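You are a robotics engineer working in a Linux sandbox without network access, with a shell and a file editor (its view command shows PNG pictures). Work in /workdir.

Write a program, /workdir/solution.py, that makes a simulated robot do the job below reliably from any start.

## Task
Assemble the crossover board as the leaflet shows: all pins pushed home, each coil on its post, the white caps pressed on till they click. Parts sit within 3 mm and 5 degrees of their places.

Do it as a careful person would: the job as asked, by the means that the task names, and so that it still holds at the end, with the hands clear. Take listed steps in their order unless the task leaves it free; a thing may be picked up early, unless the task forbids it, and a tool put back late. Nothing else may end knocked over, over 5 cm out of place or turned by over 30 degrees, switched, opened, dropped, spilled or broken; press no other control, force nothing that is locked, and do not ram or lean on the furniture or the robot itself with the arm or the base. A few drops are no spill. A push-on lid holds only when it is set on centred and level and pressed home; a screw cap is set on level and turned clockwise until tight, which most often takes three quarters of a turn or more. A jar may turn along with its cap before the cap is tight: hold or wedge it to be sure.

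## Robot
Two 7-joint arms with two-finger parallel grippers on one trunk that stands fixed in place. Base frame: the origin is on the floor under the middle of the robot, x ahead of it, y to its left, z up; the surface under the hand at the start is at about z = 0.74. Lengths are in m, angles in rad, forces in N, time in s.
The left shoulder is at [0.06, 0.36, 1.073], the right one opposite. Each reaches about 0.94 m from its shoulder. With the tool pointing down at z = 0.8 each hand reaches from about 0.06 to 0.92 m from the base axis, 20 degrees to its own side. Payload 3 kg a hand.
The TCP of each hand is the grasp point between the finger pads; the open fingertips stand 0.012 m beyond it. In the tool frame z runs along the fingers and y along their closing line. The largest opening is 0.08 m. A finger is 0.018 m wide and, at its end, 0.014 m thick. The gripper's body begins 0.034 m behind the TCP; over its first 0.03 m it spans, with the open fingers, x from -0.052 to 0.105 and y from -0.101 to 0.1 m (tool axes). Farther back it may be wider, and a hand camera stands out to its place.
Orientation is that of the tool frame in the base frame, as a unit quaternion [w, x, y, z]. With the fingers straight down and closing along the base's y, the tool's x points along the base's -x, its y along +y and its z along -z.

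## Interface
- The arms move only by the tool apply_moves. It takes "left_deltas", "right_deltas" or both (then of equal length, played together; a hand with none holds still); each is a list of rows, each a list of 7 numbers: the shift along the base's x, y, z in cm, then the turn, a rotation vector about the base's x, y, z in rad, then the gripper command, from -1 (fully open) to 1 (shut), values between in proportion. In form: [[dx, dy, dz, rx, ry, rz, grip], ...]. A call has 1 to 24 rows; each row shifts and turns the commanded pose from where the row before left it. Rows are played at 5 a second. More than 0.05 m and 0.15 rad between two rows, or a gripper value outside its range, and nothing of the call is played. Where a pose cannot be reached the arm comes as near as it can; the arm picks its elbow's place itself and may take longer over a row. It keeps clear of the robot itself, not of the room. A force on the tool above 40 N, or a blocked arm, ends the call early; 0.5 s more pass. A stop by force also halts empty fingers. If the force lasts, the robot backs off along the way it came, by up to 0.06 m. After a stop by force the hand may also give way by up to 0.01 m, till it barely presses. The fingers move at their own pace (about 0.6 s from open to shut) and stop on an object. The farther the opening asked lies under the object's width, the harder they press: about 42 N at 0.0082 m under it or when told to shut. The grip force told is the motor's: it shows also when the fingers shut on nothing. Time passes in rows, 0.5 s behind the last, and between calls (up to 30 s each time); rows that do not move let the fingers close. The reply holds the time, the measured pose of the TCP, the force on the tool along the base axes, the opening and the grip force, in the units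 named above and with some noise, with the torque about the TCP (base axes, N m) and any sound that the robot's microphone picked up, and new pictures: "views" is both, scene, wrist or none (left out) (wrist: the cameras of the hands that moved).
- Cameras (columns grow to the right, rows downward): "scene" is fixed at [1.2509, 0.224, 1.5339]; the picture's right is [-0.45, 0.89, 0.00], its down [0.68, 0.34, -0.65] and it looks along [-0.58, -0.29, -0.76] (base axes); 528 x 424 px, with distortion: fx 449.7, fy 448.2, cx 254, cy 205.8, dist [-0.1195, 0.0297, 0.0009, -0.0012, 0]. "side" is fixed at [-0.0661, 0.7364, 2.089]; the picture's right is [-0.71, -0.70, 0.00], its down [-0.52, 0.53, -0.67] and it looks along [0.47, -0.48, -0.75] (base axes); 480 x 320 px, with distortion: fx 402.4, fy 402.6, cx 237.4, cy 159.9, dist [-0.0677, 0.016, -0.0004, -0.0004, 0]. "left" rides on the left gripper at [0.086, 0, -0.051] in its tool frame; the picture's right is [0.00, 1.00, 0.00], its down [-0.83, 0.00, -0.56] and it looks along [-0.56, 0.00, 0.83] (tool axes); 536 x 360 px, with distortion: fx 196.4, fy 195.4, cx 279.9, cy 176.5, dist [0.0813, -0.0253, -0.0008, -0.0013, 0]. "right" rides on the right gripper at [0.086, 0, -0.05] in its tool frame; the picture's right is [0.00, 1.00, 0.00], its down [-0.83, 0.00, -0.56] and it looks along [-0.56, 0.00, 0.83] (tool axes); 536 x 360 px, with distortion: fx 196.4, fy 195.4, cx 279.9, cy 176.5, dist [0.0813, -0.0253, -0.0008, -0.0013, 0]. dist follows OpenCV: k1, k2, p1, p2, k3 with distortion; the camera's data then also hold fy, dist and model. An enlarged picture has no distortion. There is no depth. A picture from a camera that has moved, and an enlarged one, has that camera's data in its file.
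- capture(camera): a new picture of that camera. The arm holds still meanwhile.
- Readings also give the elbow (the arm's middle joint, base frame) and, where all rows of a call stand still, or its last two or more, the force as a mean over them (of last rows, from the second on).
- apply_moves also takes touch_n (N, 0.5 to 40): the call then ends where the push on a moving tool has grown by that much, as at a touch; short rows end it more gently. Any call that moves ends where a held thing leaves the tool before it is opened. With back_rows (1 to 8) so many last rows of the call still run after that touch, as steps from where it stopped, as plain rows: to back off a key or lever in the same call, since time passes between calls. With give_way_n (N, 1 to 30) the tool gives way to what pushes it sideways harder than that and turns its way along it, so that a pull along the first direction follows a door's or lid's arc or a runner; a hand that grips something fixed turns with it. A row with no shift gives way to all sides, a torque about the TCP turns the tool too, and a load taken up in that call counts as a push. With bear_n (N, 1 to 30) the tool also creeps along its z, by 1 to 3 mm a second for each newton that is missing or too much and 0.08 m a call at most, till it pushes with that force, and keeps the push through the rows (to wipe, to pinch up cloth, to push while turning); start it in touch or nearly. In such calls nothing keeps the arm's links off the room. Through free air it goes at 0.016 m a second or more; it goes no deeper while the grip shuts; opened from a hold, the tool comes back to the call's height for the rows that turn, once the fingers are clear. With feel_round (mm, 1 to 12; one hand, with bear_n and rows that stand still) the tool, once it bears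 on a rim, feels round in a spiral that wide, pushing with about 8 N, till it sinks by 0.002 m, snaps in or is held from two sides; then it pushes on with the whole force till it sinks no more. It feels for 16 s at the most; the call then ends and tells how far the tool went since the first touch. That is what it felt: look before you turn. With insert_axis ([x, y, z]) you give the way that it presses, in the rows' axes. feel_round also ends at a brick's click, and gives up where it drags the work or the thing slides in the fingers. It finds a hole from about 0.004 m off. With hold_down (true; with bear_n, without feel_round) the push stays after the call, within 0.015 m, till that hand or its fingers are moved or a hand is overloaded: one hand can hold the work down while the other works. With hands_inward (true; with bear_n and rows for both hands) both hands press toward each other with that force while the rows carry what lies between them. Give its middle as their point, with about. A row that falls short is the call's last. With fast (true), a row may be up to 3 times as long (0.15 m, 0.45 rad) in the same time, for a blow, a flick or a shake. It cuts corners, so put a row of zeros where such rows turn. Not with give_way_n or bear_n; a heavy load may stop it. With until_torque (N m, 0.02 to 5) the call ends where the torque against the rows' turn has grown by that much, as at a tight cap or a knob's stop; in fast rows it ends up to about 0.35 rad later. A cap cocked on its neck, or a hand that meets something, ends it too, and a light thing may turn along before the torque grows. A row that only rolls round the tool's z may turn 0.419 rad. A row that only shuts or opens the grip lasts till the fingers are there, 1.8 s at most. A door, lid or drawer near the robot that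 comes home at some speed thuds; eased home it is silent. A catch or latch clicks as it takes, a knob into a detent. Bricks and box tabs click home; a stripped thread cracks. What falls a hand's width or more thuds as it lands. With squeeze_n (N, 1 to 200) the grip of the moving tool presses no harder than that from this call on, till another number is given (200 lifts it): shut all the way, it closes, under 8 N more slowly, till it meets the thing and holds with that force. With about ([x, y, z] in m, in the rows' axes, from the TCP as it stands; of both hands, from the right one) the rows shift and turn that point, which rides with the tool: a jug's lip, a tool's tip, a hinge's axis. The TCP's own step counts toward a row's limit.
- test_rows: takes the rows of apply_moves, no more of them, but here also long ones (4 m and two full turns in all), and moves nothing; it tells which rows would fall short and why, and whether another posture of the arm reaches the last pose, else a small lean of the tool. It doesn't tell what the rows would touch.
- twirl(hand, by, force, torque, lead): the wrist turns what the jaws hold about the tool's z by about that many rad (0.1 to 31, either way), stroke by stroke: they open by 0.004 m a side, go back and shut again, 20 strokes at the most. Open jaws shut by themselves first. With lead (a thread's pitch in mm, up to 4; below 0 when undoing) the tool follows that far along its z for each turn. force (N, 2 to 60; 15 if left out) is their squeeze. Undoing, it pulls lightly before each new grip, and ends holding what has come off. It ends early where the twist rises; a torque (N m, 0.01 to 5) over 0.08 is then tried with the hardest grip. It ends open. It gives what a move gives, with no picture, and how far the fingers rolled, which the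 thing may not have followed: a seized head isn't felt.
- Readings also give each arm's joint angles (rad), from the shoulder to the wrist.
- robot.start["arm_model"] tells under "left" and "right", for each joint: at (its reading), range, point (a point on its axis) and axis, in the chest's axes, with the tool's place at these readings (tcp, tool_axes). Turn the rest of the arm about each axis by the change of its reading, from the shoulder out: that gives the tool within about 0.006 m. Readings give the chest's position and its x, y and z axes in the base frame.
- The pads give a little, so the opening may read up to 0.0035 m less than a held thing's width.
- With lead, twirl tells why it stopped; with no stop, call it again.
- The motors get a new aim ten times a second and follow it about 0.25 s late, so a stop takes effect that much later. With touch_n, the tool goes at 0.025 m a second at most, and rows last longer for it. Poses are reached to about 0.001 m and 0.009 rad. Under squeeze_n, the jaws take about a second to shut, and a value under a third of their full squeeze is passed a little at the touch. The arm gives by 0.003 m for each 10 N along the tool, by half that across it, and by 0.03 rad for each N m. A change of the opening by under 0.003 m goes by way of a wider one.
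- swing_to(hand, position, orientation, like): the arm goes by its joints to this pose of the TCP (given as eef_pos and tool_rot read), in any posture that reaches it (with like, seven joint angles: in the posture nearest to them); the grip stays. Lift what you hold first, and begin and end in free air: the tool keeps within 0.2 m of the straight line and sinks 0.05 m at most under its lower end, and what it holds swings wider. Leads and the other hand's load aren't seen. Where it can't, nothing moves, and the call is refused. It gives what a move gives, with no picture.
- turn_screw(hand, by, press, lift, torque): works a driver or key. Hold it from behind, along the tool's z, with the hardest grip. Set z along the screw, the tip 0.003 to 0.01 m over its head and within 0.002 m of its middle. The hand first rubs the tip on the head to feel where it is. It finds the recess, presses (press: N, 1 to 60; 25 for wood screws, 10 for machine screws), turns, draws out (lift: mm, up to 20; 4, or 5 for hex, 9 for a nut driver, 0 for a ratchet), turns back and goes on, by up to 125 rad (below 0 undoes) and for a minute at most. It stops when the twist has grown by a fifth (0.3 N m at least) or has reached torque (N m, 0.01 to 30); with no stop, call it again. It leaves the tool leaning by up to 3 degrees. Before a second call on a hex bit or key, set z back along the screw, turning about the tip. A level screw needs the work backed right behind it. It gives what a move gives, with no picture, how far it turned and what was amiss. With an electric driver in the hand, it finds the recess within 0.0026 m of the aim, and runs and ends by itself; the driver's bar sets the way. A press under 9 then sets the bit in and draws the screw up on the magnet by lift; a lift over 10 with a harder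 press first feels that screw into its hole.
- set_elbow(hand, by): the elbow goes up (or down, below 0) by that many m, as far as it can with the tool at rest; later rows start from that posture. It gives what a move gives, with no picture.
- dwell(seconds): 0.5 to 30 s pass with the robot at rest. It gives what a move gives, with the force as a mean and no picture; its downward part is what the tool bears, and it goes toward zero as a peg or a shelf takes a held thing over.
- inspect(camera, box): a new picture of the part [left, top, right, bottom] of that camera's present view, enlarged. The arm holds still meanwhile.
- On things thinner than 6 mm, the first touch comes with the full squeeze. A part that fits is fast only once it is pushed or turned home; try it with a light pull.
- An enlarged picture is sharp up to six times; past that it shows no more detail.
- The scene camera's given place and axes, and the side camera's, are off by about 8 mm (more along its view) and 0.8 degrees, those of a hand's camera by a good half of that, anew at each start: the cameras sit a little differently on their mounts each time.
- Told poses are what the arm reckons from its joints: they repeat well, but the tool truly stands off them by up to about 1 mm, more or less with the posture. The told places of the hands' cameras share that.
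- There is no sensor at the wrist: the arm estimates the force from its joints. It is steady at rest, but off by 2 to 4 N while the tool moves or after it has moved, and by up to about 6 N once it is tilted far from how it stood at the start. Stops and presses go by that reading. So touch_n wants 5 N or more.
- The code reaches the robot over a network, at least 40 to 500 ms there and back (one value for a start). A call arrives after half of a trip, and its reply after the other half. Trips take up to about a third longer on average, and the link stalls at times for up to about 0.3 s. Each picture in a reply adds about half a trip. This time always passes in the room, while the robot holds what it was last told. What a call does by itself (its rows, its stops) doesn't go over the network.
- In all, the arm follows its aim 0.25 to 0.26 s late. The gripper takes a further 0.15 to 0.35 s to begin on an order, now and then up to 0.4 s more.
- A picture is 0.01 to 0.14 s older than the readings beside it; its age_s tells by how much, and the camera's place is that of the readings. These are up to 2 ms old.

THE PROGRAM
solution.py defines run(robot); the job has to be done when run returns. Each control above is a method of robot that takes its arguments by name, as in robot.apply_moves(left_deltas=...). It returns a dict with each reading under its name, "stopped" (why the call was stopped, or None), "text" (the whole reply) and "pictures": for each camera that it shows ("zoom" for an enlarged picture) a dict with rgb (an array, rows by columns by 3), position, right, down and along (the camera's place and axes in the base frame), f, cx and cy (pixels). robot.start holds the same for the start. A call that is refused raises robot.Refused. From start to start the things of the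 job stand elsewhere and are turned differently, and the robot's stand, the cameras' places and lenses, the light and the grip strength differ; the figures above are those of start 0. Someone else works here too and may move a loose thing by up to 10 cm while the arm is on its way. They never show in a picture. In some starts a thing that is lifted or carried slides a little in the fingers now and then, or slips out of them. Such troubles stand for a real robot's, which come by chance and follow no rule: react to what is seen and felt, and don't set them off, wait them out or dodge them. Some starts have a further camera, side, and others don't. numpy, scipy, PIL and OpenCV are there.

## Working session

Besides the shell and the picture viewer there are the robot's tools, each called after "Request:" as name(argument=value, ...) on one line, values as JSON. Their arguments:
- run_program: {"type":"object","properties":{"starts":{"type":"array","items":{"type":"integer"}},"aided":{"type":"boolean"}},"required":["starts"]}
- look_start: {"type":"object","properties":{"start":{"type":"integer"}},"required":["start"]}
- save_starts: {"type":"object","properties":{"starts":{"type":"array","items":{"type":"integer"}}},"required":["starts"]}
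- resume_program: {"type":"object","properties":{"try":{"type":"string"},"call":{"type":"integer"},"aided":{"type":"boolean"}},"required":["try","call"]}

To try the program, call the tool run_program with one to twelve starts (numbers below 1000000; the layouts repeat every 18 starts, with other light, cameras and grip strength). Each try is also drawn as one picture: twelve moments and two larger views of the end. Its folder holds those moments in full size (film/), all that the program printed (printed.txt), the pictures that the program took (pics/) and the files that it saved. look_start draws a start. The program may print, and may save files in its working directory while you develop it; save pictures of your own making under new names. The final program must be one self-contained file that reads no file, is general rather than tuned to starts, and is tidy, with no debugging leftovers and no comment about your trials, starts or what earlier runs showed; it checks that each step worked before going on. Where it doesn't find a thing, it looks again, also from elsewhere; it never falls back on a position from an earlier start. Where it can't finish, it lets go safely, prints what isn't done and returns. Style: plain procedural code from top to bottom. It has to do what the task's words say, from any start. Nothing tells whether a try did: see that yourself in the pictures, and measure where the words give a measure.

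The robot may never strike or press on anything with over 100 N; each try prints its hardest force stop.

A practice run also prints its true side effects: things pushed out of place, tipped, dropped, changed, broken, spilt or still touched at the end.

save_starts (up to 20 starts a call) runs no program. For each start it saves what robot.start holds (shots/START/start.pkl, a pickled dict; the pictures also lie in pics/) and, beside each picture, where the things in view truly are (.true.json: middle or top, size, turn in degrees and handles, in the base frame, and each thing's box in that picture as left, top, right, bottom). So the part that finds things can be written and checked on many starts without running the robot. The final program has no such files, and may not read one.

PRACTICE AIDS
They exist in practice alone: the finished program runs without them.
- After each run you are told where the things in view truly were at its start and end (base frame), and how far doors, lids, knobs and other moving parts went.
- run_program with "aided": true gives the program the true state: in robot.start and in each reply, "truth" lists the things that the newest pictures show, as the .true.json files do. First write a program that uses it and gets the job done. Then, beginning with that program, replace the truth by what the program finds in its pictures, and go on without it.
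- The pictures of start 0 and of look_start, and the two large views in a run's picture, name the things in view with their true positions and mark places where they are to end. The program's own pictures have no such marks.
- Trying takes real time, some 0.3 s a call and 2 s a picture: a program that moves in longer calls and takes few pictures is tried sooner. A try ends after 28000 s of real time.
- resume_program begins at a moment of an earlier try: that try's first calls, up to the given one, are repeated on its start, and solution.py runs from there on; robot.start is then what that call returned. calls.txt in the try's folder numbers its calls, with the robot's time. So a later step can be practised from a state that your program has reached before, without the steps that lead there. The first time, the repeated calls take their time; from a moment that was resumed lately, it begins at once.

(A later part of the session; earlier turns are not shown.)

Request:
run_program(starts=[200,201,202,203,204,205,206,207,208,209], aided=true)

```text
start 200: the program ran to its end; ended at 1591 s after 830 calls; force stops 0; side effects: none; picture: runs/013_start200/film.png
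truly, at the start (base frame, m): large coil middle [0.837, 0.192, 0.751], turned -92.0 degrees; small coil middle [0.789, 0.291, 0.751], turned -83.0 degrees; medium coil middle [0.716, 0.201, 0.751], turned -81.0 degrees; white resistor middle [0.617, -0.243, 0.76], turned -112.0 degrees; green resistor middle [0.634, -0.332, 0.76], turned -112.0 degrees; white resistor middle [0.588, -0.313, 0.76], turned -112.0 degrees; red capacitor middle [0.756, -0.299, 0.768], turned -112.0 degrees; yellow capacitor middle [0.663, -0.261, 0.765], turned -112.0 degrees; blue capacitor middle [0.727, -0.369, 0.769], turned -112.0 degrees; yellow capacitor middle [0.681, -0.351, 0.765], turned -112.0 degrees; orange connector middle [0.709, -0.28, 0.761], turned -112.0 degrees; coil cap middle [0.557, 0.204, 0.746], turned -98.0 degrees; coil cap middle [0.61, 0.227, 0.746], turned -111.0 degrees; coil cap middle [0.658, 0.215, 0.746], turned -124.0 degrees; kitting block middle [0.672, -0.306, 0.748], turned -112.0 degrees; crossover board middle [0.745, -0.005, 0.764], turned -90.0 degrees
truly, at the end (base frame, m): large coil middle [0.792, 0.085, 0.764], turned -101.0 degrees; small coil middle [0.792, -0.006, 0.764], turned -46.0 degrees; medium coil middle [0.792, -0.096, 0.764], turned 136.0 degrees; white resistor middle [0.737, -0.095, 0.757], turned -90.0 degrees; green resistor middle [0.737, -0.005, 0.757], turned -90.0 degrees; white resistor middle [0.737, 0.085, 0.758], turned -90.0 degrees; red capacitor middle [0.691, 0.093, 0.766], turned -90.0 degrees; yellow capacitor middle [0.691, 0.041, 0.763], turned -90.0 degrees; blue capacitor middle [0.691, -0.002, 0.767], turned -90.0 degrees; yellow capacitor middle [0.691, -0.046, 0.763], turned -90.0 degrees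; orange connector middle [0.691, -0.101, 0.759], turned -90.0 degrees; coil cap middle [0.792, -0.095, 0.782], turned -154.0 degrees; coil cap middle [0.792, -0.005, 0.782], turned -88.0 degrees; coil cap middle [0.792, 0.085, 0.782], turned -117.0 degrees; kitting block middle [0.672, -0.306, 0.748], turned -112.0 degrees

start 201: the program ran to its end; ended at 516 s after 288 calls; force stops 0; side effects: none; picture: runs/013_start201/film.png
truly, at the start (base frame, m): large coil middle [0.812, 0.211, 0.751], turned -79.0 degrees; small coil middle [0.707, 0.193, 0.751], turned -54.0 degrees; medium coil middle [0.602, 0.15, 0.751], turned -108.0 degrees; white resistor middle [0.652, -0.218, 0.76], turned -127.0 degrees; green resistor middle [0.646, -0.309, 0.76], turned -127.0 degrees; white resistor middle [0.606, -0.279, 0.76], turned -127.0 degrees; red capacitor middle [0.771, -0.309, 0.768], turned -127.0 degrees; yellow capacitor middle [0.692, -0.248, 0.765], turned -127.0 degrees; blue capacitor middle [0.726, -0.369, 0.769], turned -127.0 degrees; yellow capacitor middle [0.686, -0.339, 0.765], turned -127.0 degrees; orange connector middle [0.731, -0.279, 0.761], turned -127.0 degrees; coil cap middle [0.724, 0.247, 0.746], turned -61.0 degrees; coil cap middle [0.582, 0.25, 0.746], turned -109.0 degrees; coil cap middle [0.634, 0.274, 0.746], turned -83.0 degrees; kitting block middle [0.689, -0.294, 0.748], turned -127.0 degrees; crossover board middle [0.745, -0.005, 0.764], turned -90.0 degrees
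truly, at the end (base frame, m): large coil middle [0.791, 0.085, 0.764], turned -131.0 degrees; small coil middle [0.791, -0.005, 0.764], turned -17.0 degrees; medium coil middle [0.791, -0.096, 0.764], turned -70.0 degrees; white resistor middle [0.737, -0.095, 0.758], turned -90.0 degrees; green resistor middle [0.736, -0.005, 0.758], turned -90.0 degrees; white resistor middle [0.736, 0.085, 0.757], turned -90.0 degrees; red capacitor middle [0.69, 0.093, 0.766], turned -90.0 degrees; yellow capacitor middle [0.691, -0.046, 0.762], turned -90.0 degrees; blue capacitor middle [0.69, -0.002, 0.767], turned -90.0 degrees; yellow capacitor middle [0.69, 0.041, 0.762], turned -90.0 degrees; orange connector middle [0.691, -0.101, 0.759], turned -90.0 degrees; coil cap middle [0.791, 0.085, 0.782], turned -38.0 degrees; coil cap middle [0.792, -0.095, 0.782], turned -132.0 degrees; coil cap middle [0.791, -0.005, 0.782], turned -61.0 degrees; kitting block middle [0.689, -0.294, 0.748], turned -127.0 degrees

start 202: the program ran to its end; ended at 1199 s after 606 calls; force stops 0; side effects: pressed on wallx- with the arm or base; picture: runs/013_start202/film.png
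truly, at the start (base frame, m): large coil middle [0.824, 0.218, 0.751], turned -118.0 degrees; small coil middle [0.804, 0.323, 0.751], turned -80.0 degrees; medium coil middle [0.59, 0.119, 0.751], turned -120.0 degrees; white resistor middle [0.686, -0.285, 0.76], turned -74.0 degrees; green resistor middle [0.755, -0.344, 0.76], turned -74.0 degrees; white resistor middle [0.707, -0.358, 0.76], turned -74.0 degrees; red capacitor middle [0.83, -0.243, 0.768], turned -74.0 degrees; yellow capacitor middle [0.734, -0.271, 0.765], turned -74.0 degrees; blue capacitor middle [0.851, -0.317, 0.769], turned -74.0 degrees; yellow capacitor middle [0.803, -0.33, 0.765], turned -74.0 degrees; orange connector middle [0.782, -0.257, 0.761], turned -74.0 degrees; coil cap middle [0.743, 0.246, 0.746], turned -53.0 degrees; coil cap middle [0.674, 0.251, 0.746], turned -60.0 degrees; coil cap middle [0.691, 0.19, 0.746], turned -60.0 degrees; kitting block middle [0.768, -0.301, 0.748], turned -74.0 degrees; crossover board middle [0.745, -0.005, 0.764], turned -90.0 degrees
truly, at the end (base frame, m): large coil middle [0.791, 0.086, 0.764], turned -151.0 degrees; small coil middle [0.791, -0.005, 0.764], turned -112.0 degrees; medium coil middle [0.791, -0.095, 0.764], turned -139.0 degrees; white resistor middle [0.736, 0.085, 0.758], turned -90.0 degrees; green resistor middle [0.736, -0.005, 0.758], turned -90.0 degrees; white resistor middle [0.736, -0.095, 0.758], turned -90.0 degrees; red capacitor middle [0.69, 0.093, 0.766], turned -90.0 degrees; yellow capacitor middle [0.69, 0.041, 0.762], turned -90.0 degrees; blue capacitor middle [0.69, -0.002, 0.767], turned -90.0 degrees; yellow capacitor middle [0.69, -0.046, 0.762], turned -90.0 degrees; orange connector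 middle [0.69, -0.101, 0.759], turned -90.0 degrees; coil cap middle [0.791, 0.085, 0.782], turned -86.0 degrees; coil cap middle [0.791, -0.095, 0.782], turned -78.0 degrees; coil cap middle [0.791, -0.005, 0.782], turned -78.0 degrees; kitting block middle [0.767, -0.304, 0.748], turned -72.0 degrees

start 203: the program ran to its end; ended at 522 s after 299 calls; force stops 0; side effects: none; picture: runs/013_start203/film.png
truly, at the start (base frame, m): large coil middle [0.823, 0.217, 0.751], turned -122.0 degrees; small coil middle [0.771, 0.35, 0.751], turned -54.0 degrees; medium coil middle [0.696, 0.201, 0.751], turned -79.0 degrees; white resistor middle [0.722, -0.271, 0.76], turned -79.0 degrees; green resistor middle [0.786, -0.336, 0.76], turned -79.0 degrees; white resistor middle [0.737, -0.345, 0.76], turned -79.0 degrees; red capacitor middle [0.869, -0.241, 0.768], turned -79.0 degrees; yellow capacitor middle [0.771, -0.261, 0.765], turned -79.0 degrees; blue capacitor middle [0.884, -0.316, 0.769], turned -79.0 degrees; yellow capacitor middle [0.835, -0.326, 0.765], turned -79.0 degrees; orange connector middle [0.82, -0.251, 0.761], turned -79.0 degrees; coil cap middle [0.591, 0.147, 0.746], turned -97.0 degrees; coil cap middle [0.746, 0.287, 0.746], turned -117.0 degrees; coil cap middle [0.678, 0.364, 0.746], turned -113.0 degrees; kitting block middle [0.803, -0.293, 0.748], turned -79.0 degrees; crossover board middle [0.745, -0.005, 0.764], turned -90.0 degrees
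truly, at the end (base frame, m): large coil middle [0.792, 0.085, 0.764], turned -148.0 degrees; small coil middle [0.791, -0.005, 0.764], turned -49.0 degrees; medium coil middle [0.792, -0.095, 0.764], turned -75.0 degrees; white resistor middle [0.736, 0.085, 0.758], turned -90.0 degrees; green resistor middle [0.737, -0.005, 0.758], turned -90.0 degrees; white resistor middle [0.737, -0.095, 0.758], turned -90.0 degrees; red capacitor middle [0.69, 0.093, 0.766], turned -90.0 degrees; yellow capacitor middle [0.69, 0.041, 0.762], turned -90.0 degrees; blue capacitor middle [0.69, -0.002, 0.767], turned -90.0 degrees; yellow capacitor middle [0.691, -0.046, 0.762], turned -90.0 degrees; orange connector middle [0.691, -0.101, 0.759], turned -90.0 degrees; coil cap middle [0.792, -0.095, 0.782], turned -93.0 degrees; coil cap middle [0.791, 0.085, 0.782], turned -144.0 degrees; coil cap middle [0.792, -0.005, 0.782], turned -124.0 degrees; kitting block middle [0.802, -0.294, 0.748], turned -78.0 degrees

start 204: the program ran to its end; ended at 515 s after 277 calls; force stops 0; side effects: none; picture: runs/013_start204/film.png
truly, at the start (base frame, m): large coil middle [0.877, 0.2, 0.751], turned -65.0 degrees; small coil middle [0.581, 0.182, 0.751], turned -90.0 degrees; medium coil middle [0.696, 0.185, 0.751], turned -107.0 degrees; white resistor middle [0.587, -0.233, 0.76], turned -96.0 degrees; green resistor middle [0.629, -0.314, 0.76], turned -96.0 degrees; white resistor middle [0.58, -0.309, 0.76], turned -96.0 degrees; red capacitor middle [0.736, -0.248, 0.768], turned -96.0 degrees; yellow capacitor middle [0.637, -0.238, 0.765], turned -96.0 degrees; blue capacitor middle [0.729, -0.324, 0.769], turned -96.0 degrees; yellow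 capacitor middle [0.679, -0.319, 0.765], turned -96.0 degrees; orange connector middle [0.686, -0.243, 0.761], turned -96.0 degrees; coil cap middle [0.607, 0.084, 0.746], turned -93.0 degrees; coil cap middle [0.682, 0.3, 0.746], turned -96.0 degrees; coil cap middle [0.769, 0.304, 0.746], turned -117.0 degrees; crossover board middle [0.745, -0.005, 0.764], turned -90.0 degrees; kitting block middle [0.658, -0.278, 0.748], turned -96.0 degrees
truly, at the end (base frame, m): large coil middle [0.791, 0.086, 0.764], turned -74.0 degrees; small coil middle [0.791, -0.004, 0.764], turned -99.0 degrees; medium coil middle [0.792, -0.095, 0.764], turned -103.0 degrees; white resistor middle [0.737, -0.095, 0.758], turned -90.0 degrees; green resistor middle [0.737, -0.005, 0.758], turned -90.0 degrees; white resistor middle [0.737, 0.085, 0.757], turned -90.0 degrees; red capacitor middle [0.691, 0.093, 0.766], turned -90.0 degrees; yellow capacitor middle [0.691, 0.041, 0.762], turned -90.0 degrees; blue capacitor middle [0.691, -0.002, 0.767], turned -90.0 degrees; yellow capacitor middle [0.691, -0.046, 0.762], turned -90.0 degrees; orange connector middle [0.691, -0.101, 0.759], turned -90.0 degrees; coil cap middle [0.792, -0.095, 0.782], turned -72.0 degrees; coil cap middle [0.792, -0.005, 0.782], turned -90.0 degrees; coil cap middle [0.792, 0.085, 0.782], turned -126.0 degrees; kitting block middle [0.658, -0.278, 0.748], turned -96.0 degrees

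start 205: the program ran to its end; ended at 585 s after 303 calls; force stops 0; side effects: none; picture: runs/013_start205/film.png
truly, at the start (base frame, m): large coil middle [0.853, 0.191, 0.751], turned -104.0 degrees; small coil middle [0.773, 0.322, 0.751], turned -86.0 degrees; medium coil middle [0.685, 0.216, 0.751], turned -93.0 degrees; white resistor middle [0.71, -0.277, 0.76], turned -67.0 degrees; green resistor middle [0.786, -0.328, 0.76], turned -67.0 degrees; white resistor middle [0.74, -0.347, 0.76], turned -67.0 degrees; red capacitor middle [0.848, -0.219, 0.768], turned -67.0 degrees; yellow capacitor middle [0.756, -0.258, 0.765], turned -67.0 degrees; blue capacitor middle [0.878, -0.289, 0.769], turned -67.0 degrees; yellow capacitor middle [0.832, -0.309, 0.765], turned -67.0 degrees; orange connector middle [0.802, -0.239, 0.761], turned -67.0 degrees; coil cap middle [0.591, 0.09, 0.746], turned -86.0 degrees; coil cap middle [0.624, 0.236, 0.746], turned -79.0 degrees; coil cap middle [0.75, 0.177, 0.746], turned -64.0 degrees; crossover board middle [0.745, -0.005, 0.764], turned -90.0 degrees; kitting block middle [0.794, -0.283, 0.748], turned -67.0 degrees
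truly, at the end (base frame, m): large coil middle [0.791, 0.085, 0.764], turned -96.0 degrees; small coil middle [0.791, -0.005, 0.764], turned -94.0 degrees; medium coil middle [0.791, -0.096, 0.764], turned -85.0 degrees; white resistor middle [0.737, 0.084, 0.758], turned -90.0 degrees; green resistor middle [0.737, -0.005, 0.758], turned -90.0 degrees; white resistor middle [0.737, -0.096, 0.758], turned -90.0 degrees; red capacitor middle [0.691, 0.093, 0.766], turned -90.0 degrees; yellow capacitor middle [0.691, 0.041, 0.762], turned -90.0 degrees; blue capacitor middle [0.691, -0.002, 0.767], turned -90.0 degrees; yellow capacitor middle [0.691, -0.047, 0.762], turned -90.0 degrees; orange connector middle [0.691, -0.102, 0.758], turned -90.0 degrees; coil cap middle [0.792, -0.005, 0.782], turned -109.0 degrees; coil cap middle [0.792, -0.095, 0.782], turned -86.0 degrees; coil cap middle [0.792, 0.085, 0.782], turned -11.0 degrees; kitting block middle [0.794, -0.283, 0.748], turned -67.0 degrees

start 206: the program ran to its end; ended at 491 s after 271 calls; force stops 0; side effects: none; picture: runs/013_start206/film.png
truly, at the start (base frame, m): large coil middle [0.857, 0.233, 0.751], turned -99.0 degrees; small coil middle [0.709, 0.315, 0.751], turned -92.0 degrees; medium coil middle [0.739, 0.23, 0.751], turned -98.0 degrees; white resistor middle [0.625, -0.241, 0.76], turned -95.0 degrees; green resistor middle [0.668, -0.321, 0.76], turned -95.0 degrees; white resistor middle [0.618, -0.316, 0.76], turned -95.0 degrees; red capacitor middle [0.774, -0.254, 0.768], turned -95.0 degrees; yellow capacitor middle [0.675, -0.245, 0.765], turned -95.0 degrees; blue capacitor middle [0.768, -0.329, 0.769], turned -95.0 degrees; yellow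 capacitor middle [0.718, -0.325, 0.765], turned -95.0 degrees; orange connector middle [0.725, -0.249, 0.761], turned -95.0 degrees; coil cap middle [0.631, 0.186, 0.746], turned -77.0 degrees; coil cap middle [0.598, 0.138, 0.746], turned -90.0 degrees; coil cap middle [0.639, 0.233, 0.746], turned -98.0 degrees; kitting block middle [0.696, -0.285, 0.748], turned -95.0 degrees; crossover board middle [0.745, -0.005, 0.764], turned -90.0 degrees
truly, at the end (base frame, m): large coil middle [0.791, 0.086, 0.764], turned -93.0 degrees; small coil middle [0.791, -0.004, 0.764], turned -72.0 degrees; medium coil middle [0.791, -0.095, 0.764], turned 103.0 degrees; white resistor middle [0.737, -0.095, 0.758], turned -90.0 degrees; green resistor middle [0.737, -0.005, 0.758], turned -90.0 degrees; white resistor middle [0.737, 0.085, 0.758], turned -90.0 degrees; red capacitor middle [0.691, 0.093, 0.766], turned -90.0 degrees; yellow capacitor middle [0.691, 0.041, 0.762], turned -90.0 degrees; blue capacitor middle [0.691, -0.002, 0.766], turned -90.0 degrees; yellow capacitor middle [0.691, -0.046, 0.762], turned -90.0 degrees; orange connector middle [0.691, -0.101, 0.759], turned -90.0 degrees; coil cap middle [0.792, 0.085, 0.782], turned -88.0 degrees; coil cap middle [0.792, -0.095, 0.782], turned -85.0 degrees; coil cap middle [0.792, -0.005, 0.782], turned -93.0 degrees; kitting block middle [0.697, -0.285, 0.748], turned -95.0 degrees

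start 207: the program ran to its end; ended at 459 s after 276 calls; force stops 0; side effects: none; picture: runs/013_start207/film.png
truly, at the start (base frame, m): large coil middle [0.813, 0.271, 0.751], turned -94.0 degrees; small coil middle [0.794, 0.341, 0.751], turned -82.0 degrees; medium coil middle [0.702, 0.24, 0.751], turned -108.0 degrees; white resistor middle [0.616, -0.215, 0.76], turned -90.0 degrees; green resistor middle [0.666, -0.291, 0.76], turned -90.0 degrees; white resistor middle [0.616, -0.291, 0.76], turned -90.0 degrees; red capacitor middle [0.766, -0.215, 0.768], turned -90.0 degrees; yellow capacitor middle [0.666, -0.215, 0.765], turned -90.0 degrees; blue capacitor middle [0.766, -0.291, 0.769], turned -90.0 degrees; yellow capacitor middle [0.716, -0.291, 0.765], turned -90.0 degrees; orange connector middle [0.716, -0.215, 0.761], turned -90.0 degrees; coil cap middle [0.606, 0.222, 0.746], turned -121.0 degrees; coil cap middle [0.723, 0.308, 0.746], turned -66.0 degrees; coil cap middle [0.555, 0.272, 0.746], turned -68.0 degrees; kitting block middle [0.691, -0.253, 0.748], turned -90.0 degrees; crossover board middle [0.745, -0.005, 0.764], turned -90.0 degrees
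truly, at the end (base frame, m): large coil middle [0.792, 0.086, 0.764], turned -109.0 degrees; small coil middle [0.793, -0.005, 0.764], turned -68.0 degrees; medium coil middle [0.793, -0.095, 0.764], turned 87.0 degrees; white resistor middle [0.737, -0.095, 0.757], turned -90.0 degrees; green resistor middle [0.737, -0.005, 0.758], turned -90.0 degrees; white resistor middle [0.737, 0.085, 0.757], turned -90.0 degrees; red capacitor middle [0.691, 0.093, 0.766], turned -90.0 degrees; yellow capacitor middle [0.691, 0.041, 0.762], turned -90.0 degrees; blue capacitor middle [0.691, -0.002, 0.767], turned -90.0 degrees; yellow capacitor middle [0.691, -0.046, 0.762], turned -90.0 degrees; orange connector middle [0.691, -0.101, 0.759], turned -90.0 degrees; coil cap middle [0.792, -0.005, 0.782], turned -121.0 degrees; coil cap middle [0.792, 0.085, 0.782], turned -81.0 degrees; coil cap middle [0.792, -0.095, 0.782], turned -53.0 degrees; kitting block middle [0.691, -0.253, 0.748], turned -90.0 degrees

start 208: the program ran to its end; ended at 499 s after 284 calls; force stops 0; side effects: none; picture: runs/013_start208/film.png
truly, at the start (base frame, m): large coil middle [0.823, 0.254, 0.751], turned -66.0 degrees; small coil middle [0.785, 0.333, 0.751], turned -119.0 degrees; medium coil middle [0.745, 0.23, 0.751], turned -94.0 degrees; white resistor middle [0.609, -0.237, 0.76], turned -82.0 degrees; green resistor middle [0.67, -0.305, 0.76], turned -82.0 degrees; white resistor middle [0.62, -0.312, 0.76], turned -82.0 degrees; red capacitor middle [0.758, -0.216, 0.768], turned -82.0 degrees; yellow capacitor middle [0.659, -0.23, 0.765], turned -82.0 degrees; blue capacitor middle [0.769, -0.291, 0.769], turned -82.0 degrees; yellow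 capacitor middle [0.719, -0.298, 0.765], turned -82.0 degrees; orange connector middle [0.708, -0.223, 0.761], turned -82.0 degrees; coil cap middle [0.63, 0.165, 0.746], turned -88.0 degrees; coil cap middle [0.731, 0.296, 0.746], turned -76.0 degrees; coil cap middle [0.668, 0.354, 0.746], turned -55.0 degrees; kitting block middle [0.689, -0.264, 0.748], turned -82.0 degrees; crossover board middle [0.745, -0.005, 0.764], turned -90.0 degrees
truly, at the end (base frame, m): large coil middle [0.792, 0.085, 0.764], turned -88.0 degrees; small coil middle [0.791, -0.005, 0.764], turned -110.0 degrees; medium coil middle [0.792, -0.095, 0.764], turned -176.0 degrees; white resistor middle [0.737, -0.095, 0.757], turned -90.0 degrees; green resistor middle [0.736, -0.005, 0.758], turned -90.0 degrees; white resistor middle [0.736, 0.085, 0.757], turned -90.0 degrees; red capacitor middle [0.69, 0.093, 0.766], turned -90.0 degrees; yellow capacitor middle [0.69, 0.041, 0.762], turned -90.0 degrees; blue capacitor middle [0.69, -0.002, 0.767], turned -90.0 degrees; yellow capacitor middle [0.691, -0.046, 0.762], turned -90.0 degrees; orange connector middle [0.691, -0.101, 0.759], turned -90.0 degrees; coil cap middle [0.792, -0.095, 0.782], turned -171.0 degrees; coil cap middle [0.791, 0.085, 0.782], turned -97.0 degrees; coil cap middle [0.791, -0.005, 0.782], turned -62.0 degrees; kitting block middle [0.687, -0.264, 0.748], turned -82.0 degrees

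start 209: the program ran to its end; ended at 598 s after 303 calls; force stops 0; side effects: none; picture: runs/013_start209/film.png
truly, at the start (base frame, m): large coil middle [0.833, 0.2, 0.751], turned -74.0 degrees; small coil middle [0.716, 0.286, 0.751], turned -94.0 degrees; medium coil middle [0.75, 0.212, 0.751], turned -84.0 degrees; white resistor middle [0.695, -0.269, 0.76], turned -78.0 degrees; green resistor middle [0.761, -0.332, 0.76], turned -78.0 degrees; white resistor middle [0.712, -0.343, 0.76], turned -78.0 degrees; red capacitor middle [0.842, -0.237, 0.768], turned -78.0 degrees; yellow capacitor middle [0.744, -0.258, 0.765], turned -78.0 degrees; blue capacitor middle [0.858, -0.311, 0.769], turned -78.0 degrees; yellow capacitor middle [0.809, -0.322, 0.765], turned -78.0 degrees; orange connector middle [0.793, -0.247, 0.761], turned -78.0 degrees; coil cap middle [0.583, 0.081, 0.746], turned -91.0 degrees; coil cap middle [0.677, 0.188, 0.746], turned -98.0 degrees; coil cap middle [0.76, 0.325, 0.746], turned -94.0 degrees; kitting block middle [0.777, -0.29, 0.748], turned -78.0 degrees; crossover board middle [0.745, -0.005, 0.764], turned -90.0 degrees
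truly, at the end (base frame, m): large coil middle [0.791, 0.086, 0.764], turned -102.0 degrees; small coil middle [0.791, -0.004, 0.764], turned -91.0 degrees; medium coil middle [0.792, -0.095, 0.764], turned -170.0 degrees; white resistor middle [0.736, 0.086, 0.757], turned -90.0 degrees; green resistor middle [0.736, -0.004, 0.757], turned -90.0 degrees; white resistor middle [0.736, -0.094, 0.758], turned -90.0 degrees; red capacitor middle [0.69, 0.094, 0.765], turned -90.0 degrees; yellow capacitor middle [0.69, 0.041, 0.762], turned -90.0 degrees; blue capacitor middle [0.69, -0.001, 0.767], turned -90.0 degrees; yellow capacitor middle [0.69, -0.046, 0.762], turned -90.0 degrees; orange connector middle [0.69, -0.1, 0.759], turned -90.0 degrees; coil cap middle [0.791, -0.095, 0.782], turned -85.0 degrees; coil cap middle [0.791, -0.005, 0.782], turned -110.0 degrees; coil cap middle [0.791, 0.085, 0.782], turned -121.0 degrees; kitting block middle [0.777, -0.29, 0.748], turned -78.0 degrees
```

```bash
cd /workdir; ls; wc -l new/*.py; python3 sm.py 13 600 | head -150
```

```text
build.sh
cal0.pkl
dev.py
ed.py
lg.py
mont.py
new
off.py
off2.py
pics
runs
shots
sm.py
solution.py
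src
start0
t1.py
t10.py
t11.py
t12.py
t13.py
t14.py
t15.py
t16.py
t2.py
t3.py
t4.py
t5.py
t6.py
t7.py
t8.py
t9.py
vw.py
  198 new/a_head.py
  187 new/b_move.py
  201 new/c_see.py
   91 new/d_board.py
  211 new/e_find.py
  144 new/f_plan.py
  184 new/g_work.py
   63 new/z_dbg.py
 1279 total
200 END 1591.2 14 R3:felt [-0.1 0.3 -0.3] + C2:slid-21(q0.87) C2:felt [-0.4 -1.8 2.2]  C2:exam p30 0.90 z1. C2:plan2 C2:exam p39 0.91 z1. C2:plan3 C2:exam p48 0.89 z1. C2:plan4 C2:exam p53 0.88 z1. C2:plan5 C2:exam p62 0.86 z1. C2:plan6 C2:exam p71 0.92 z1. C2:plan7 C2:exam p80 0.89 z1. C2:plan8 C2:exam p89 0.90 z1. C2:plan9 C2:exam p98 0.89 z1. C2:plan10 C2:exam p107 0.92 z1. C2:plan11 C2:exam p116 0.91 z1. C2:plan12 C2:exam p125 0.91 z1. C2:plan13 C2:exam p134 0.92 z1. C2:plan14 C2:slid-20(q0.9) J1:felt [-0.6 -0.4 4.1] + C3:felt [-0.6 0.7 4.6]  C3:felt [-1.6 -2.7 6.6]  C3:felt [0.2 0.5 0.3] + small:near q0.6 
201 END 516.2 14 R1:felt [ 0.1 1.2 -0.8] + R3:felt [0. 1.1 0.3] + C2:felt [ 0.5 1.3 -1. ] + C4:felt [ 0.2 0.8 -0.7] + J1:felt [ 0.2 1.1 -1.1] +
202 END 1199.2 14 R2:felt [-0.1 0.8 -0.8] + C2:LOST C2:exam p26 0.89 z0. C2:plan2 C2:STOP stopped in row 8 (right hand): the arm was blocked (forearm on so C2:STOP stopped in row 3 (right hand): the arm was blocked (forearm on so C2:STOP stopped in row 3 (right hand): the arm was blocked (forearm on so C2:exam p35 0.88 z0. C2:plan3 C2:STOP stopped in row 10 (right hand): the arm was blocked (forearm on s C2:STOP stopped in row 3 (right hand): the arm was blocked; the commanded C2:STOP stopped in row 3 (right hand): the arm was blocked (forearm on so C2:exam p44 0.92 z0. C2:plan4 C2:STOP stopped in row 13 (right
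203 END 522.4 14 J1:felt [ 0.1 0.6 -0.7] + C1:exam p39 0.84 z1. C1:plan2 large:felt [ 1.8 -1.4 -0.3] 
204 END 514.8 14 R1:felt [ 0.2 0.4 -0.1] + R2:felt [ 0.2 0.4 -0.7] + J1:felt [-0. 0.2 -0.1] + C3:felt [0.2 0.4 0.3] + medium:felt [ 1.6 1.7 -0.8]  cap-medium:felt [ 2. 1.5 -0.5] +
205 END 584.7 14 R1:felt [ 0.1 0.3 -0.1] + R2:felt [-0.1 0.3 -0.4] + C4:felt [ 0.2 0.4 -0.8] + C3:felt [ 0.7 -0.7 -0.5] + C1:exam p39 0.84 z1. C1:plan2 cap-medium:slid2(q0.83) cap-large:felt [ 0.2 -1.5 0.3] +
206 END 491.1 14 R1:felt [-0.1 0.2 -0.8] + R2:felt [-0.3 0.7 -0.3] + R3:felt [-0.2 0.1 -0.1] + C3:felt [ 0.4 0.8 -0.2] + C1:felt [-0.1 0.4 -0.1] +
207 END 458.9 14 R1:felt [-0.2 0.5 -0.2] + R3:felt [-0.2 0.6 -0.8] + C2:felt [ 0.3 1.3 -1.1] + C3:felt [0.6 1.1 0.1] + medium:felt [-1.1 -0.3 -0.8]  small:felt [ 1.8 -2. -0.1]  large:felt [ 2.4 -1.4 -0.2]  cap-small:felt [ 1.4 -2. 0.2] + cap-large:felt [ 1.9 -1.4 0.3] +
208 END 498.7 14 R1:felt [ 0.2 0.6 -0.8] + C2:felt [ 0.4 0.4 -0.3] + large:felt [ 1.9 -1.7 -1.4]  large:slid1(q0.44) cap-medium:felt [ 2.9 2.2 -1.4] + cap-small:felt [ 0.2 -2.1 0.2] + cap-large:felt [ 1.2 -1.9 0.9] +
209 END 597.6 14 R1:felt [ 0.2 0.1 -0. ] + R2:felt [-0.2 0.4 0.3] + C4:felt [ 0.1 0.2 -0.7] + C3:felt [0.6 0.6 0.4] + C1:exam p39 0.87 z1. C1:plan2 C1:felt [ 0.2 0.1 -0. ] + medium:felt [-0.7 -0.2 -0.8] 
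```

```bash
cd /workdir; cat new/a_head.py new/b_move.py
```

```text
"""Assemble the crossover board: resistors, capacitors and connector, then the coils, then their caps.

Each hand camera is first calibrated on the board's holes. Every part is then found in the pictures,
gripped in a way that is within reach and clear of everything else, checked in the fingers, and pressed
home by touch. A part that is moved, slides or falls is looked for again and, if need be, stood up.
Lengths are in m, angles in rad and forces in N; a pose is a 4 x 4 matrix in the base frame.
"""
import cv2
import numpy as np
from scipy.optimize import least_squares
from scipy.spatial.transform import Rotation

# ---------------------------------------------------------------- the robot

SIDE = {"left": 1, "right": -1}
OTHER = {"left": "right", "right": "left"}
SHOULDER = {"left": np.array([0.06, 0.36, 1.073]), "right": np.array([0.06, -0.36, 1.073])}
ARM = 0.708                                   # shoulder to wrist, a little short of stretched
OPEN = 0.08
UP = np.array([0.0, 0.0, 1.0])
DOWN = np.diag([-1.0, 1.0, -1.0])             # fingers down, closing along y, camera toward the robot
CAMERA_AT = np.array([0.0862, 0.0, -0.0508])  # the hand camera in the tool frame
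CAMERA_AXES = np.array([[0.0, -0.8269, -0.5623], [1.0, 0.0, 0.0], [0.0, -0.5623, 0.8269]])
# The hand as boxes (x, y and z ranges in the tool frame); a finger's y counts from its pad.
FINGER = [((-0.009, 0.009), (0.0, 0.014), (-0.006, 0.012)), ((-0.010, 0.010), (0.010, 0.020), (-0.016, -0.008)),
          ((-0.010, 0.010), (0.014, 0.027), (-0.034, -0.016))]
PALM = [((-0.019, 0.019), (-0.101, 0.101), (-0.060, -0.034)), ((-0.028, 0.028), (-0.101, 0.101), (-0.105, -0.070)),
        ((-0.050, -0.028), (-0.017, 0.017), (-0.079, -0.043)), ((0.078, 0.093), (-0.014, 0.014), (-0.060, -0.047)),
        ((0.093, 0.107), (-0.014, 0.014), (-0.075, -0.063)), ((-0.050, 0.050), (-0.050, 0.050), (-0.220, -0.115))]

# ---------------------------------------------------------------- the parts
# A part's frame has its origin under the middle of its body, x along its row of pins and z up.

SIZE = {"white resistor": (0.0398, 0.0108, 0.0158), "green resistor": (0.0398, 0.0108, 0.0158),
        "yellow capacitor": (0.0306, 0.0147, 0.0248), "red capacitor": (0.0415, 0.0215, 0.0318),
        "blue capacitor": (0.0218, 0.0218, 0.0338), "orange connector": (0.0400, 0.0148, 0.0180),
        "large coil": (0.0560, 0.0560, 0.0220), "medium coil": (0.0450, 0.0450, 0.0220),
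        "small coil": (0.0337, 0.0337, 0.0220), "cap": (0.0200, 0.0200, 0.0128),
        "kitting block": (0.150, 0.200, 0.016), "post": (0.008, 0.008, 0.030)}
PITCH = {"white resistor": 0.0320, "green resistor": 0.0320, "yellow capacitor": 0.0239,
         "red capacitor": 0.0373, "blue capacitor": 0.0100, "orange connector": 0.0299}
PIN = 0.007
COILS = ("medium coil", "small coil", "large coil")
GROOVES = (-0.075, -0.025, 0.025, 0.075)      # they run along the kitting block's x
# Ranges of hue (degrees) and saturation, and the least brightness, once the table looks like TABLE_RGB.
TABLE_RGB = np.array([110.0, 140.0, 165.0])
WHITE, COPPER = ((-60, 300), (0.0, 0.19), 70), ((8, 29), (0.42, 1.0), 25)
COLOUR = {"white resistor": WHITE, "cap": WHITE, "post": WHITE, **dict.fromkeys(COILS, COPPER),
          "green resistor": ((115, 160), (0.33, 1.0), 35), "yellow capacitor": ((41, 72), (0.38, 1.0), 55),
          "red capacitor": ((-15, 11), (0.36, 1.0), 35), "blue capacitor": ((215, 260), (0.42, 1.0), 35),
          "orange connector": ((12, 31), (0.60, 1.0), 75), "kitting block": ((26, 41), (0.22, 0.60), 55)}
# Glossy sides mirror what is round them, so from above a part may show only its top: a thin slice of it.
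SLICE = 0.002
SIZE.update({kind + " top": (length, width, SLICE) for kind, (length, width, _) in SIZE.items()})
COLOUR.update({kind + " top": colour for kind, colour in COLOUR.items()})

# ---------------------------------------------------------------- the board, as the leaflet shows it
# The board's frame has its origin in the middle of the top face, x toward the posts and y toward C1.

TABLE = 0.74
BOARD_RISE = 0.0135                           # the top face above the table
BOARD, HOLDER = (0.085, 0.130), (0.101, 0.146)  # half the length and width of the board and of what it lies in
SLOTS = {"R1": ("white resistor", -0.0076, 0.0893), "R2": ("green resistor", -0.0076, -0.0008),
         "R3": ("white resistor", -0.0076, -0.0906), "C2": ("yellow capacitor", -0.0535, 0.0451),
         "C4": ("yellow capacitor", -0.0535, -0.0418), "J1": ("orange connector", -0.0535, -0.0967),
         "C3": ("blue capacitor", -0.0535, 0.0021), "C1": ("red capacitor", -0.0535, 0.0971)}
POSTS = {"medium coil": (0.0470, -0.0906), "small coil": (0.0470, -0.0008), "large coil": (0.0470, 0.0893)}
HOLES = np.array([[x, y + side * PITCH[kind] / 2, 0.0] for kind, x, y in SLOTS.values() for side in (-1, 1)])
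STEPS = {**{name: (kind, (x, y, 0.0)) for name, (kind, x, y) in SLOTS.items()},   # in the leaflet's order
         **{coil: (coil, (x, y, 0.0)) for coil, (x, y) in POSTS.items()},
         **{"cap on the " + coil: ("cap", (x, y, SIZE[coil][2])) for coil, (x, y) in POSTS.items()}}

state = {}


class Failed(Exception):
    """A step could not be done."""


# ---------------------------------------------------------------- geometry

def turn(axis, angle):
    return Rotation.from_euler(axis, angle).as_matrix()


def rotvec(matrix):
    return Rotation.from_matrix(matrix).as_rotvec()


def frame(position, axes=np.eye(3)):
    pose = np.eye(4)
    pose[:3, :3], pose[:3, 3] = axes, position
    return pose


def nudge(step):
    """The pose for a shift step[:3] and a rotation vector step[3:6]."""
    return frame(step[:3], cv2.Rodrigues(np.array(step[3:6], float))[0])


def apply(pose, points):
    return np.asarray(points, float) @ pose[:3, :3].T + pose[:3, 3]


def raised(pose, by):
    return frame(pose[:3, 3] + by * UP, pose[:3, :3])


def at_height(pose, z):
    return raised(pose, z - pose[2, 3])


def heading(pose):
    return np.arctan2(pose[1, 0], pose[0, 0])


def tilt(pose):
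    return np.arccos(np.clip(pose[2, 2], -1, 1))


def apart(a, b):
    """The level distance between two points."""
    return np.hypot(a[0] - b[0], a[1] - b[1])


def around(point, half, up=0.0):
    """The corners of a box that stands on the point."""
    hx, hy = np.broadcast_to(half, 2)
    return np.asarray(point) + np.array([[x, y, z] for x in (-hx, hx) for y in (-hy, hy) for z in (0, up)])


def is_round(kind):
    return SIZE[kind][0] == SIZE[kind][1]


def corners(kind):
    """Points whose hull is the part's body, with its rounded edges."""
    length, width, height = SIZE[kind]
    if is_round(kind):
        bevel = {"cap": 0.0013, "blue capacitor": 0.001, "post": 0.001}.get(kind, 0.0002)
        angles = np.linspace(0, 2 * np.pi, 36, endpoint=False)
        rings = [(width / 2, 0.0), (width / 2, height - bevel), (width / 2 - bevel, height)]
        return np.vstack([np.c_[r * np.cos(angles), r * np.sin(angles), np.full(36, z)] for r, z in rings])
    bevel = 0.0006 if kind in PITCH else 0.0001
    return np.vstack([around([0, 0, dz], (length / 2 - dx, width / 2 - dy), height - 2 * dz)
                      for dx, dy, dz in bevel * (1 - np.eye(3))])


def pins(kind):
    """The tips of the part's pins."""
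    return np.array([[side * PITCH[kind] / 2, 0, -PIN] for side in (-1, 1) if kind in PITCH]).reshape(-1, 3)


def middle(kind, pose):
    return apply(pose, [0, 0, SIZE[kind][2] / 2])


def lowest(kind, pose):
    return apply(pose, corners(kind))[:, 2].min()


def within(pose, half, point):
    """Whether the point lies over the rectangle round the pose."""
    return (np.abs(apply(np.linalg.inv(pose), point)[:2]) <= half).all()


def table(hand):
    return state[hand]["board"][2, 3] - BOARD_RISE if "board" in state[hand] else TABLE


def seat(hand, step):
    """The pose that the step's part is to have."""
    return state[hand]["board"] @ frame(STEPS[step][1], turn("z", np.pi / 2))


def hand_axes(yaw, lean=0.0, roll=0.0):
    """Fingers down, the camera looking toward yaw; lean swings the fingertips that way, roll to its left."""
    return turn("z", yaw) @ turn("y", -lean) @ turn("x", roll) @ DOWN


def bearing(hand, points):
    way = np.asarray(points)[..., :2] - SHOULDER[hand][:2]
    return np.arctan2(way[..., 1], way[..., 0])


def twist(hand, poses):
    """How far the wrist is turned inward, toward the other hand, at these poses."""
    yaw = np.arctan2(-poses[..., 0, 1], poses[..., 1, 1])
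    return (SIDE[hand] * (bearing(hand, poses[..., :3, 3]) - yaw) + 2.35) % (2 * np.pi) - 2.35


def reaches(hand, poses, arm=ARM):
    """Whether the arm is long enough for these poses."""
    axis = poses[..., :3, 2]
    way = poses[..., :3, 3] - 0.207 * axis - SHOULDER[hand]
    along = (way * axis).sum(-1)
    return np.hypot(along, np.linalg.norm(way - along[..., None] * axis, axis=-1) - 0.088) <= arm



# ---------------------------------------------------------------- room for the hand

CELL, CORNER, CELLS = 0.002, np.array([0.30, -0.70]), (420, 700)  # the map of heights


def disc(radius):
    return cv2.getStructuringElement(cv2.MORPH_ELLIPSE, (2 * int(round(radius)) + 1,) * 2)


def cells(points):
    return np.clip(np.rint((points[..., :2] - CORNER) / CELL).astype(np.int32), 0, np.array(CELLS, np.int32) - 1)


def fixed_things(hand):
    """The posts and the parts that are in place, each as its kind and pose."""
    if "board" not in state[hand]:
        return []
    return ([("post", state[hand]["board"] @ frame([x, y, 0])) for x, y in POSTS.values()]
            + [(STEPS[step][0], seat(hand, step)) for step in state["done"]])


def heights(hand, margin, without=None):
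    """A map of how high the known things stand within margin of each cell."""
    things = fixed_things(hand) + [(thing["kind"], thing["pose"]) for thing in state["loose"] if thing is not without]
    if "block" in state:
        things.append(("kitting block", state["block"]))
    solids = sorted((apply(pose, corners(kind)) for kind, pose in things), key=lambda solid: solid[:, 2].max())
    if "board" in state[hand]:
        solids = [apply(state[hand]["board"], around(z * UP, half)) for z, half in ((0.004, HOLDER), (0, BOARD))] + solids
    ground = np.full(CELLS, table(hand), np.float32)
    for solid in solids:
        cv2.fillConvexPoly(ground, cv2.convexHull(cells(solid)[:, ::-1].copy()), float(solid[:, 2].max()))
    if "leaflet" in state[hand]:
        foot, end = state[hand]["leaflet"]
        x, y = (CORNER[k] + CELL * np.arange(CELLS[k]) for k in (0, 1))
        ground += np.outer(np.clip(2 * (x - foot + 0.006), 0, 0.35), SIDE[hand] * (end - y) > -0.01)
    return cv2.dilate(ground, disc(margin / CELL))


def hand_points(opening):
    """Points all over the hand's surface, in the tool frame."""
    points = []
    for box in PALM + [(x, side * (np.array(y) + opening / 2), z) for x, y, z in FINGER for side in (-1, 1)]:
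        spacing = 0.006 + 0.12 * abs(box[2][1])
        grid = np.stack(np.meshgrid(*[np.linspace(a, b, int(abs(b - a) / spacing) + 2) for a, b in box]), -1)
        grid[1:-1, 1:-1, 1:-1] = np.nan
        points.append(grid[~np.isnan(grid[..., 0])])
    return np.vstack(points)


def headroom(ground, poses, points):
    """For each pose, by how much all the points stay above the ground."""
    room = []
    for first in range(0, len(poses), 200):
        some = poses[first:first + 200]
        placed = points @ some[:, :3, :3].transpose(0, 2, 1) + some[:, None, :3, 3]
        at = cells(placed)
        room.extend((placed[..., 2] - ground[at[..., 0], at[..., 1]]).min(1))
    return np.array(room)


# ---------------------------------------------------------------- moving

def note(reply):
    """Keep the readings of a reply, and whether a part was heard to snap home."""
    for hand in SIDE:
        if hand + "_eef_pos" in reply:
            w, x, y, z = reply[hand + "_tool_rot"]
            state[hand]["pose"] = frame(reply[hand + "_eef_pos"], Rotation.from_quat([x, y, z, w]).as_matrix())
            state[hand]["gap"] = reply[hand + "_finger_gap"]
    sounds = " ".join(line for line in reply["text"].split("\n") if line.startswith("heard"))
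    if "snap" in sounds or "click" in sounds:
        state["snapped"] = True
    return reply


def tool(hand):
    return state[hand]["pose"].copy()


def as_deltas(hand, rows):
    grip = float(np.clip(1 - 2 * state[hand]["opening"] / OPEN, -1, 1))
    return {hand + "_deltas": [[*map(float, 100 * row[:3]), *map(float, row[3:]), grip] for row in rows]}


def play(hand, rows, **options):
    """Play rows of shift and rotation vector; returns whether they ran to their end."""
    for first in range(0, len(rows), 24):
        if note(state["robot"].apply_moves(**as_deltas(hand, rows[first:first + 24]), **options))["stopped"]:
            return False
    return True


def stride(start, end):
    return np.r_[end[:3, 3] - start[:3, 3], rotvec(end[:3, :3] @ start[:3, :3].T)]


def move(hand, *poses, step=0.035, rest=1, **options):
    """Go through the poses in straight lines."""
    arm = state[hand]
    if np.linalg.norm(rotvec(arm["aim"] @ arm["pose"][:3, :3].T)) > 0.02:
        arm["aim"] = arm["pose"][:3, :3]
    rows = []
    for start, end in zip((frame(arm["pose"][:3, 3], arm["aim"]), *poses), poses):
        row = stride(start, end)
        count = int(max(np.linalg.norm(row[:3]) / step, np.linalg.norm(row[3:]) / 0.12)) + 1
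        rows += [row / count] * count
    arm["aim"] = poses[-1][:3, :3]
    return play(hand, rows + [np.zeros(6)] * rest, **options)


def shift(hand, by, step, **options):
    count = int(np.linalg.norm(by) / step) + 1
    return play(hand, [np.r_[by, 0, 0, 0] / count] * count, **options)


def arrive(hand, *poses, within=0.0007, **options):
    """Go through the poses and trim the last one by the readings; returns whether the hand got there."""
    free = move(hand, *poses, **options)
    for trims_left in (3, 2, 1, 0):
        off = (poses[-1] - tool(hand))[:3, 3]
        if not free or not trims_left or not within < np.linalg.norm(off) < 0.01:
            return free and np.linalg.norm(off) < max(within, 0.003)
        free = shift(hand, 0.7 * off, 0.02)


def set_fingers(hand, opening):
    state[hand]["opening"] = min(opening, OPEN)
    play(hand, [np.zeros(6)] * 4)


def route(hand, start, end):
    """Poses that lead up from start and across to above end, with the hand and its load clear of all things."""
    way, twists = [start, end], twist(hand, np.array([start, end]))
    if np.ptp(twists) > 2.2:
        halfway = (start + end)[:3, 3] / 2
        way.insert(1, frame(halfway, hand_axes(bearing(hand, halfway) - SIDE[hand] * twists.mean())))
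    crossing = []
    for a, b in zip(way, way[1:]):
        for row in np.outer(np.linspace(0, 1, 13), stride(a, b)):
            crossing.append(at_height(frame(a[:3, 3] + row[:3], nudge(row)[:3, :3] @ a[:3, :3]), 0.0))
    ground = np.maximum(heights(hand, 0.008), table(hand) + 0.05)
    level = 0.008 - headroom(ground, np.array(crossing), np.vstack([hand_points(OPEN), state[hand]["load"]])).min()
    return [at_height(pose, max(pose[2, 3], level)) for pose in way]


def travel(hand, pose, **options):
    return arrive(hand, *route(hand, tool(hand), pose), pose, **options)


def rise(hand):
    """Go straight up till the hand and its load are above all things."""
    return move(hand, route(hand, tool(hand), tool(hand))[0], step=0.012, rest=0)


def can_follow(hand, poses):
    """Whether the arm could go through the poses."""
    make_way(hand)
    rows = [stride(start, end) for start, end in zip([tool(hand)] + poses, poses)]
    try:
        return "every row is in reach" in state["robot"].test_rows(**as_deltas(hand, rows))["text"]
    except state["robot"].Refused:
        return False


def park(hand):
    rest = frame([0.48, 0.38 * SIDE[hand], 0.98], DOWN)
    if np.abs(stride(tool(hand), rest)).max() > 0.02:
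        state[hand]["opening"] = OPEN
        travel(hand, rest, within=0.01)


def make_way(hand):
    """Take the other hand out of this one's way."""
    park(OTHER[hand])


def viewpoint(hand, axes, distance, target):
    """A pose within reach that has the target in the camera's view, clear of the fingers."""
    ray = axes @ CAMERA_AXES @ np.array([0.0, -0.16, 0.987])
    pose = frame(np.asarray(target) - distance * ray - axes @ CAMERA_AT, axes)
    while not reaches(hand, pose, ARM - 0.005) and apart(pose[:3, 3], SHOULDER[hand]) > 0.3:
        pose[:3, 3] -= 0.004 * turn("z", bearing(hand, pose[:3, 3]))[:, 0]
    ground = np.maximum(heights(hand, 0.01), table(hand) + 0.05)
    return raised(pose, max(0.008 - headroom(ground, pose[None], hand_points(OPEN))[0], 0))
```

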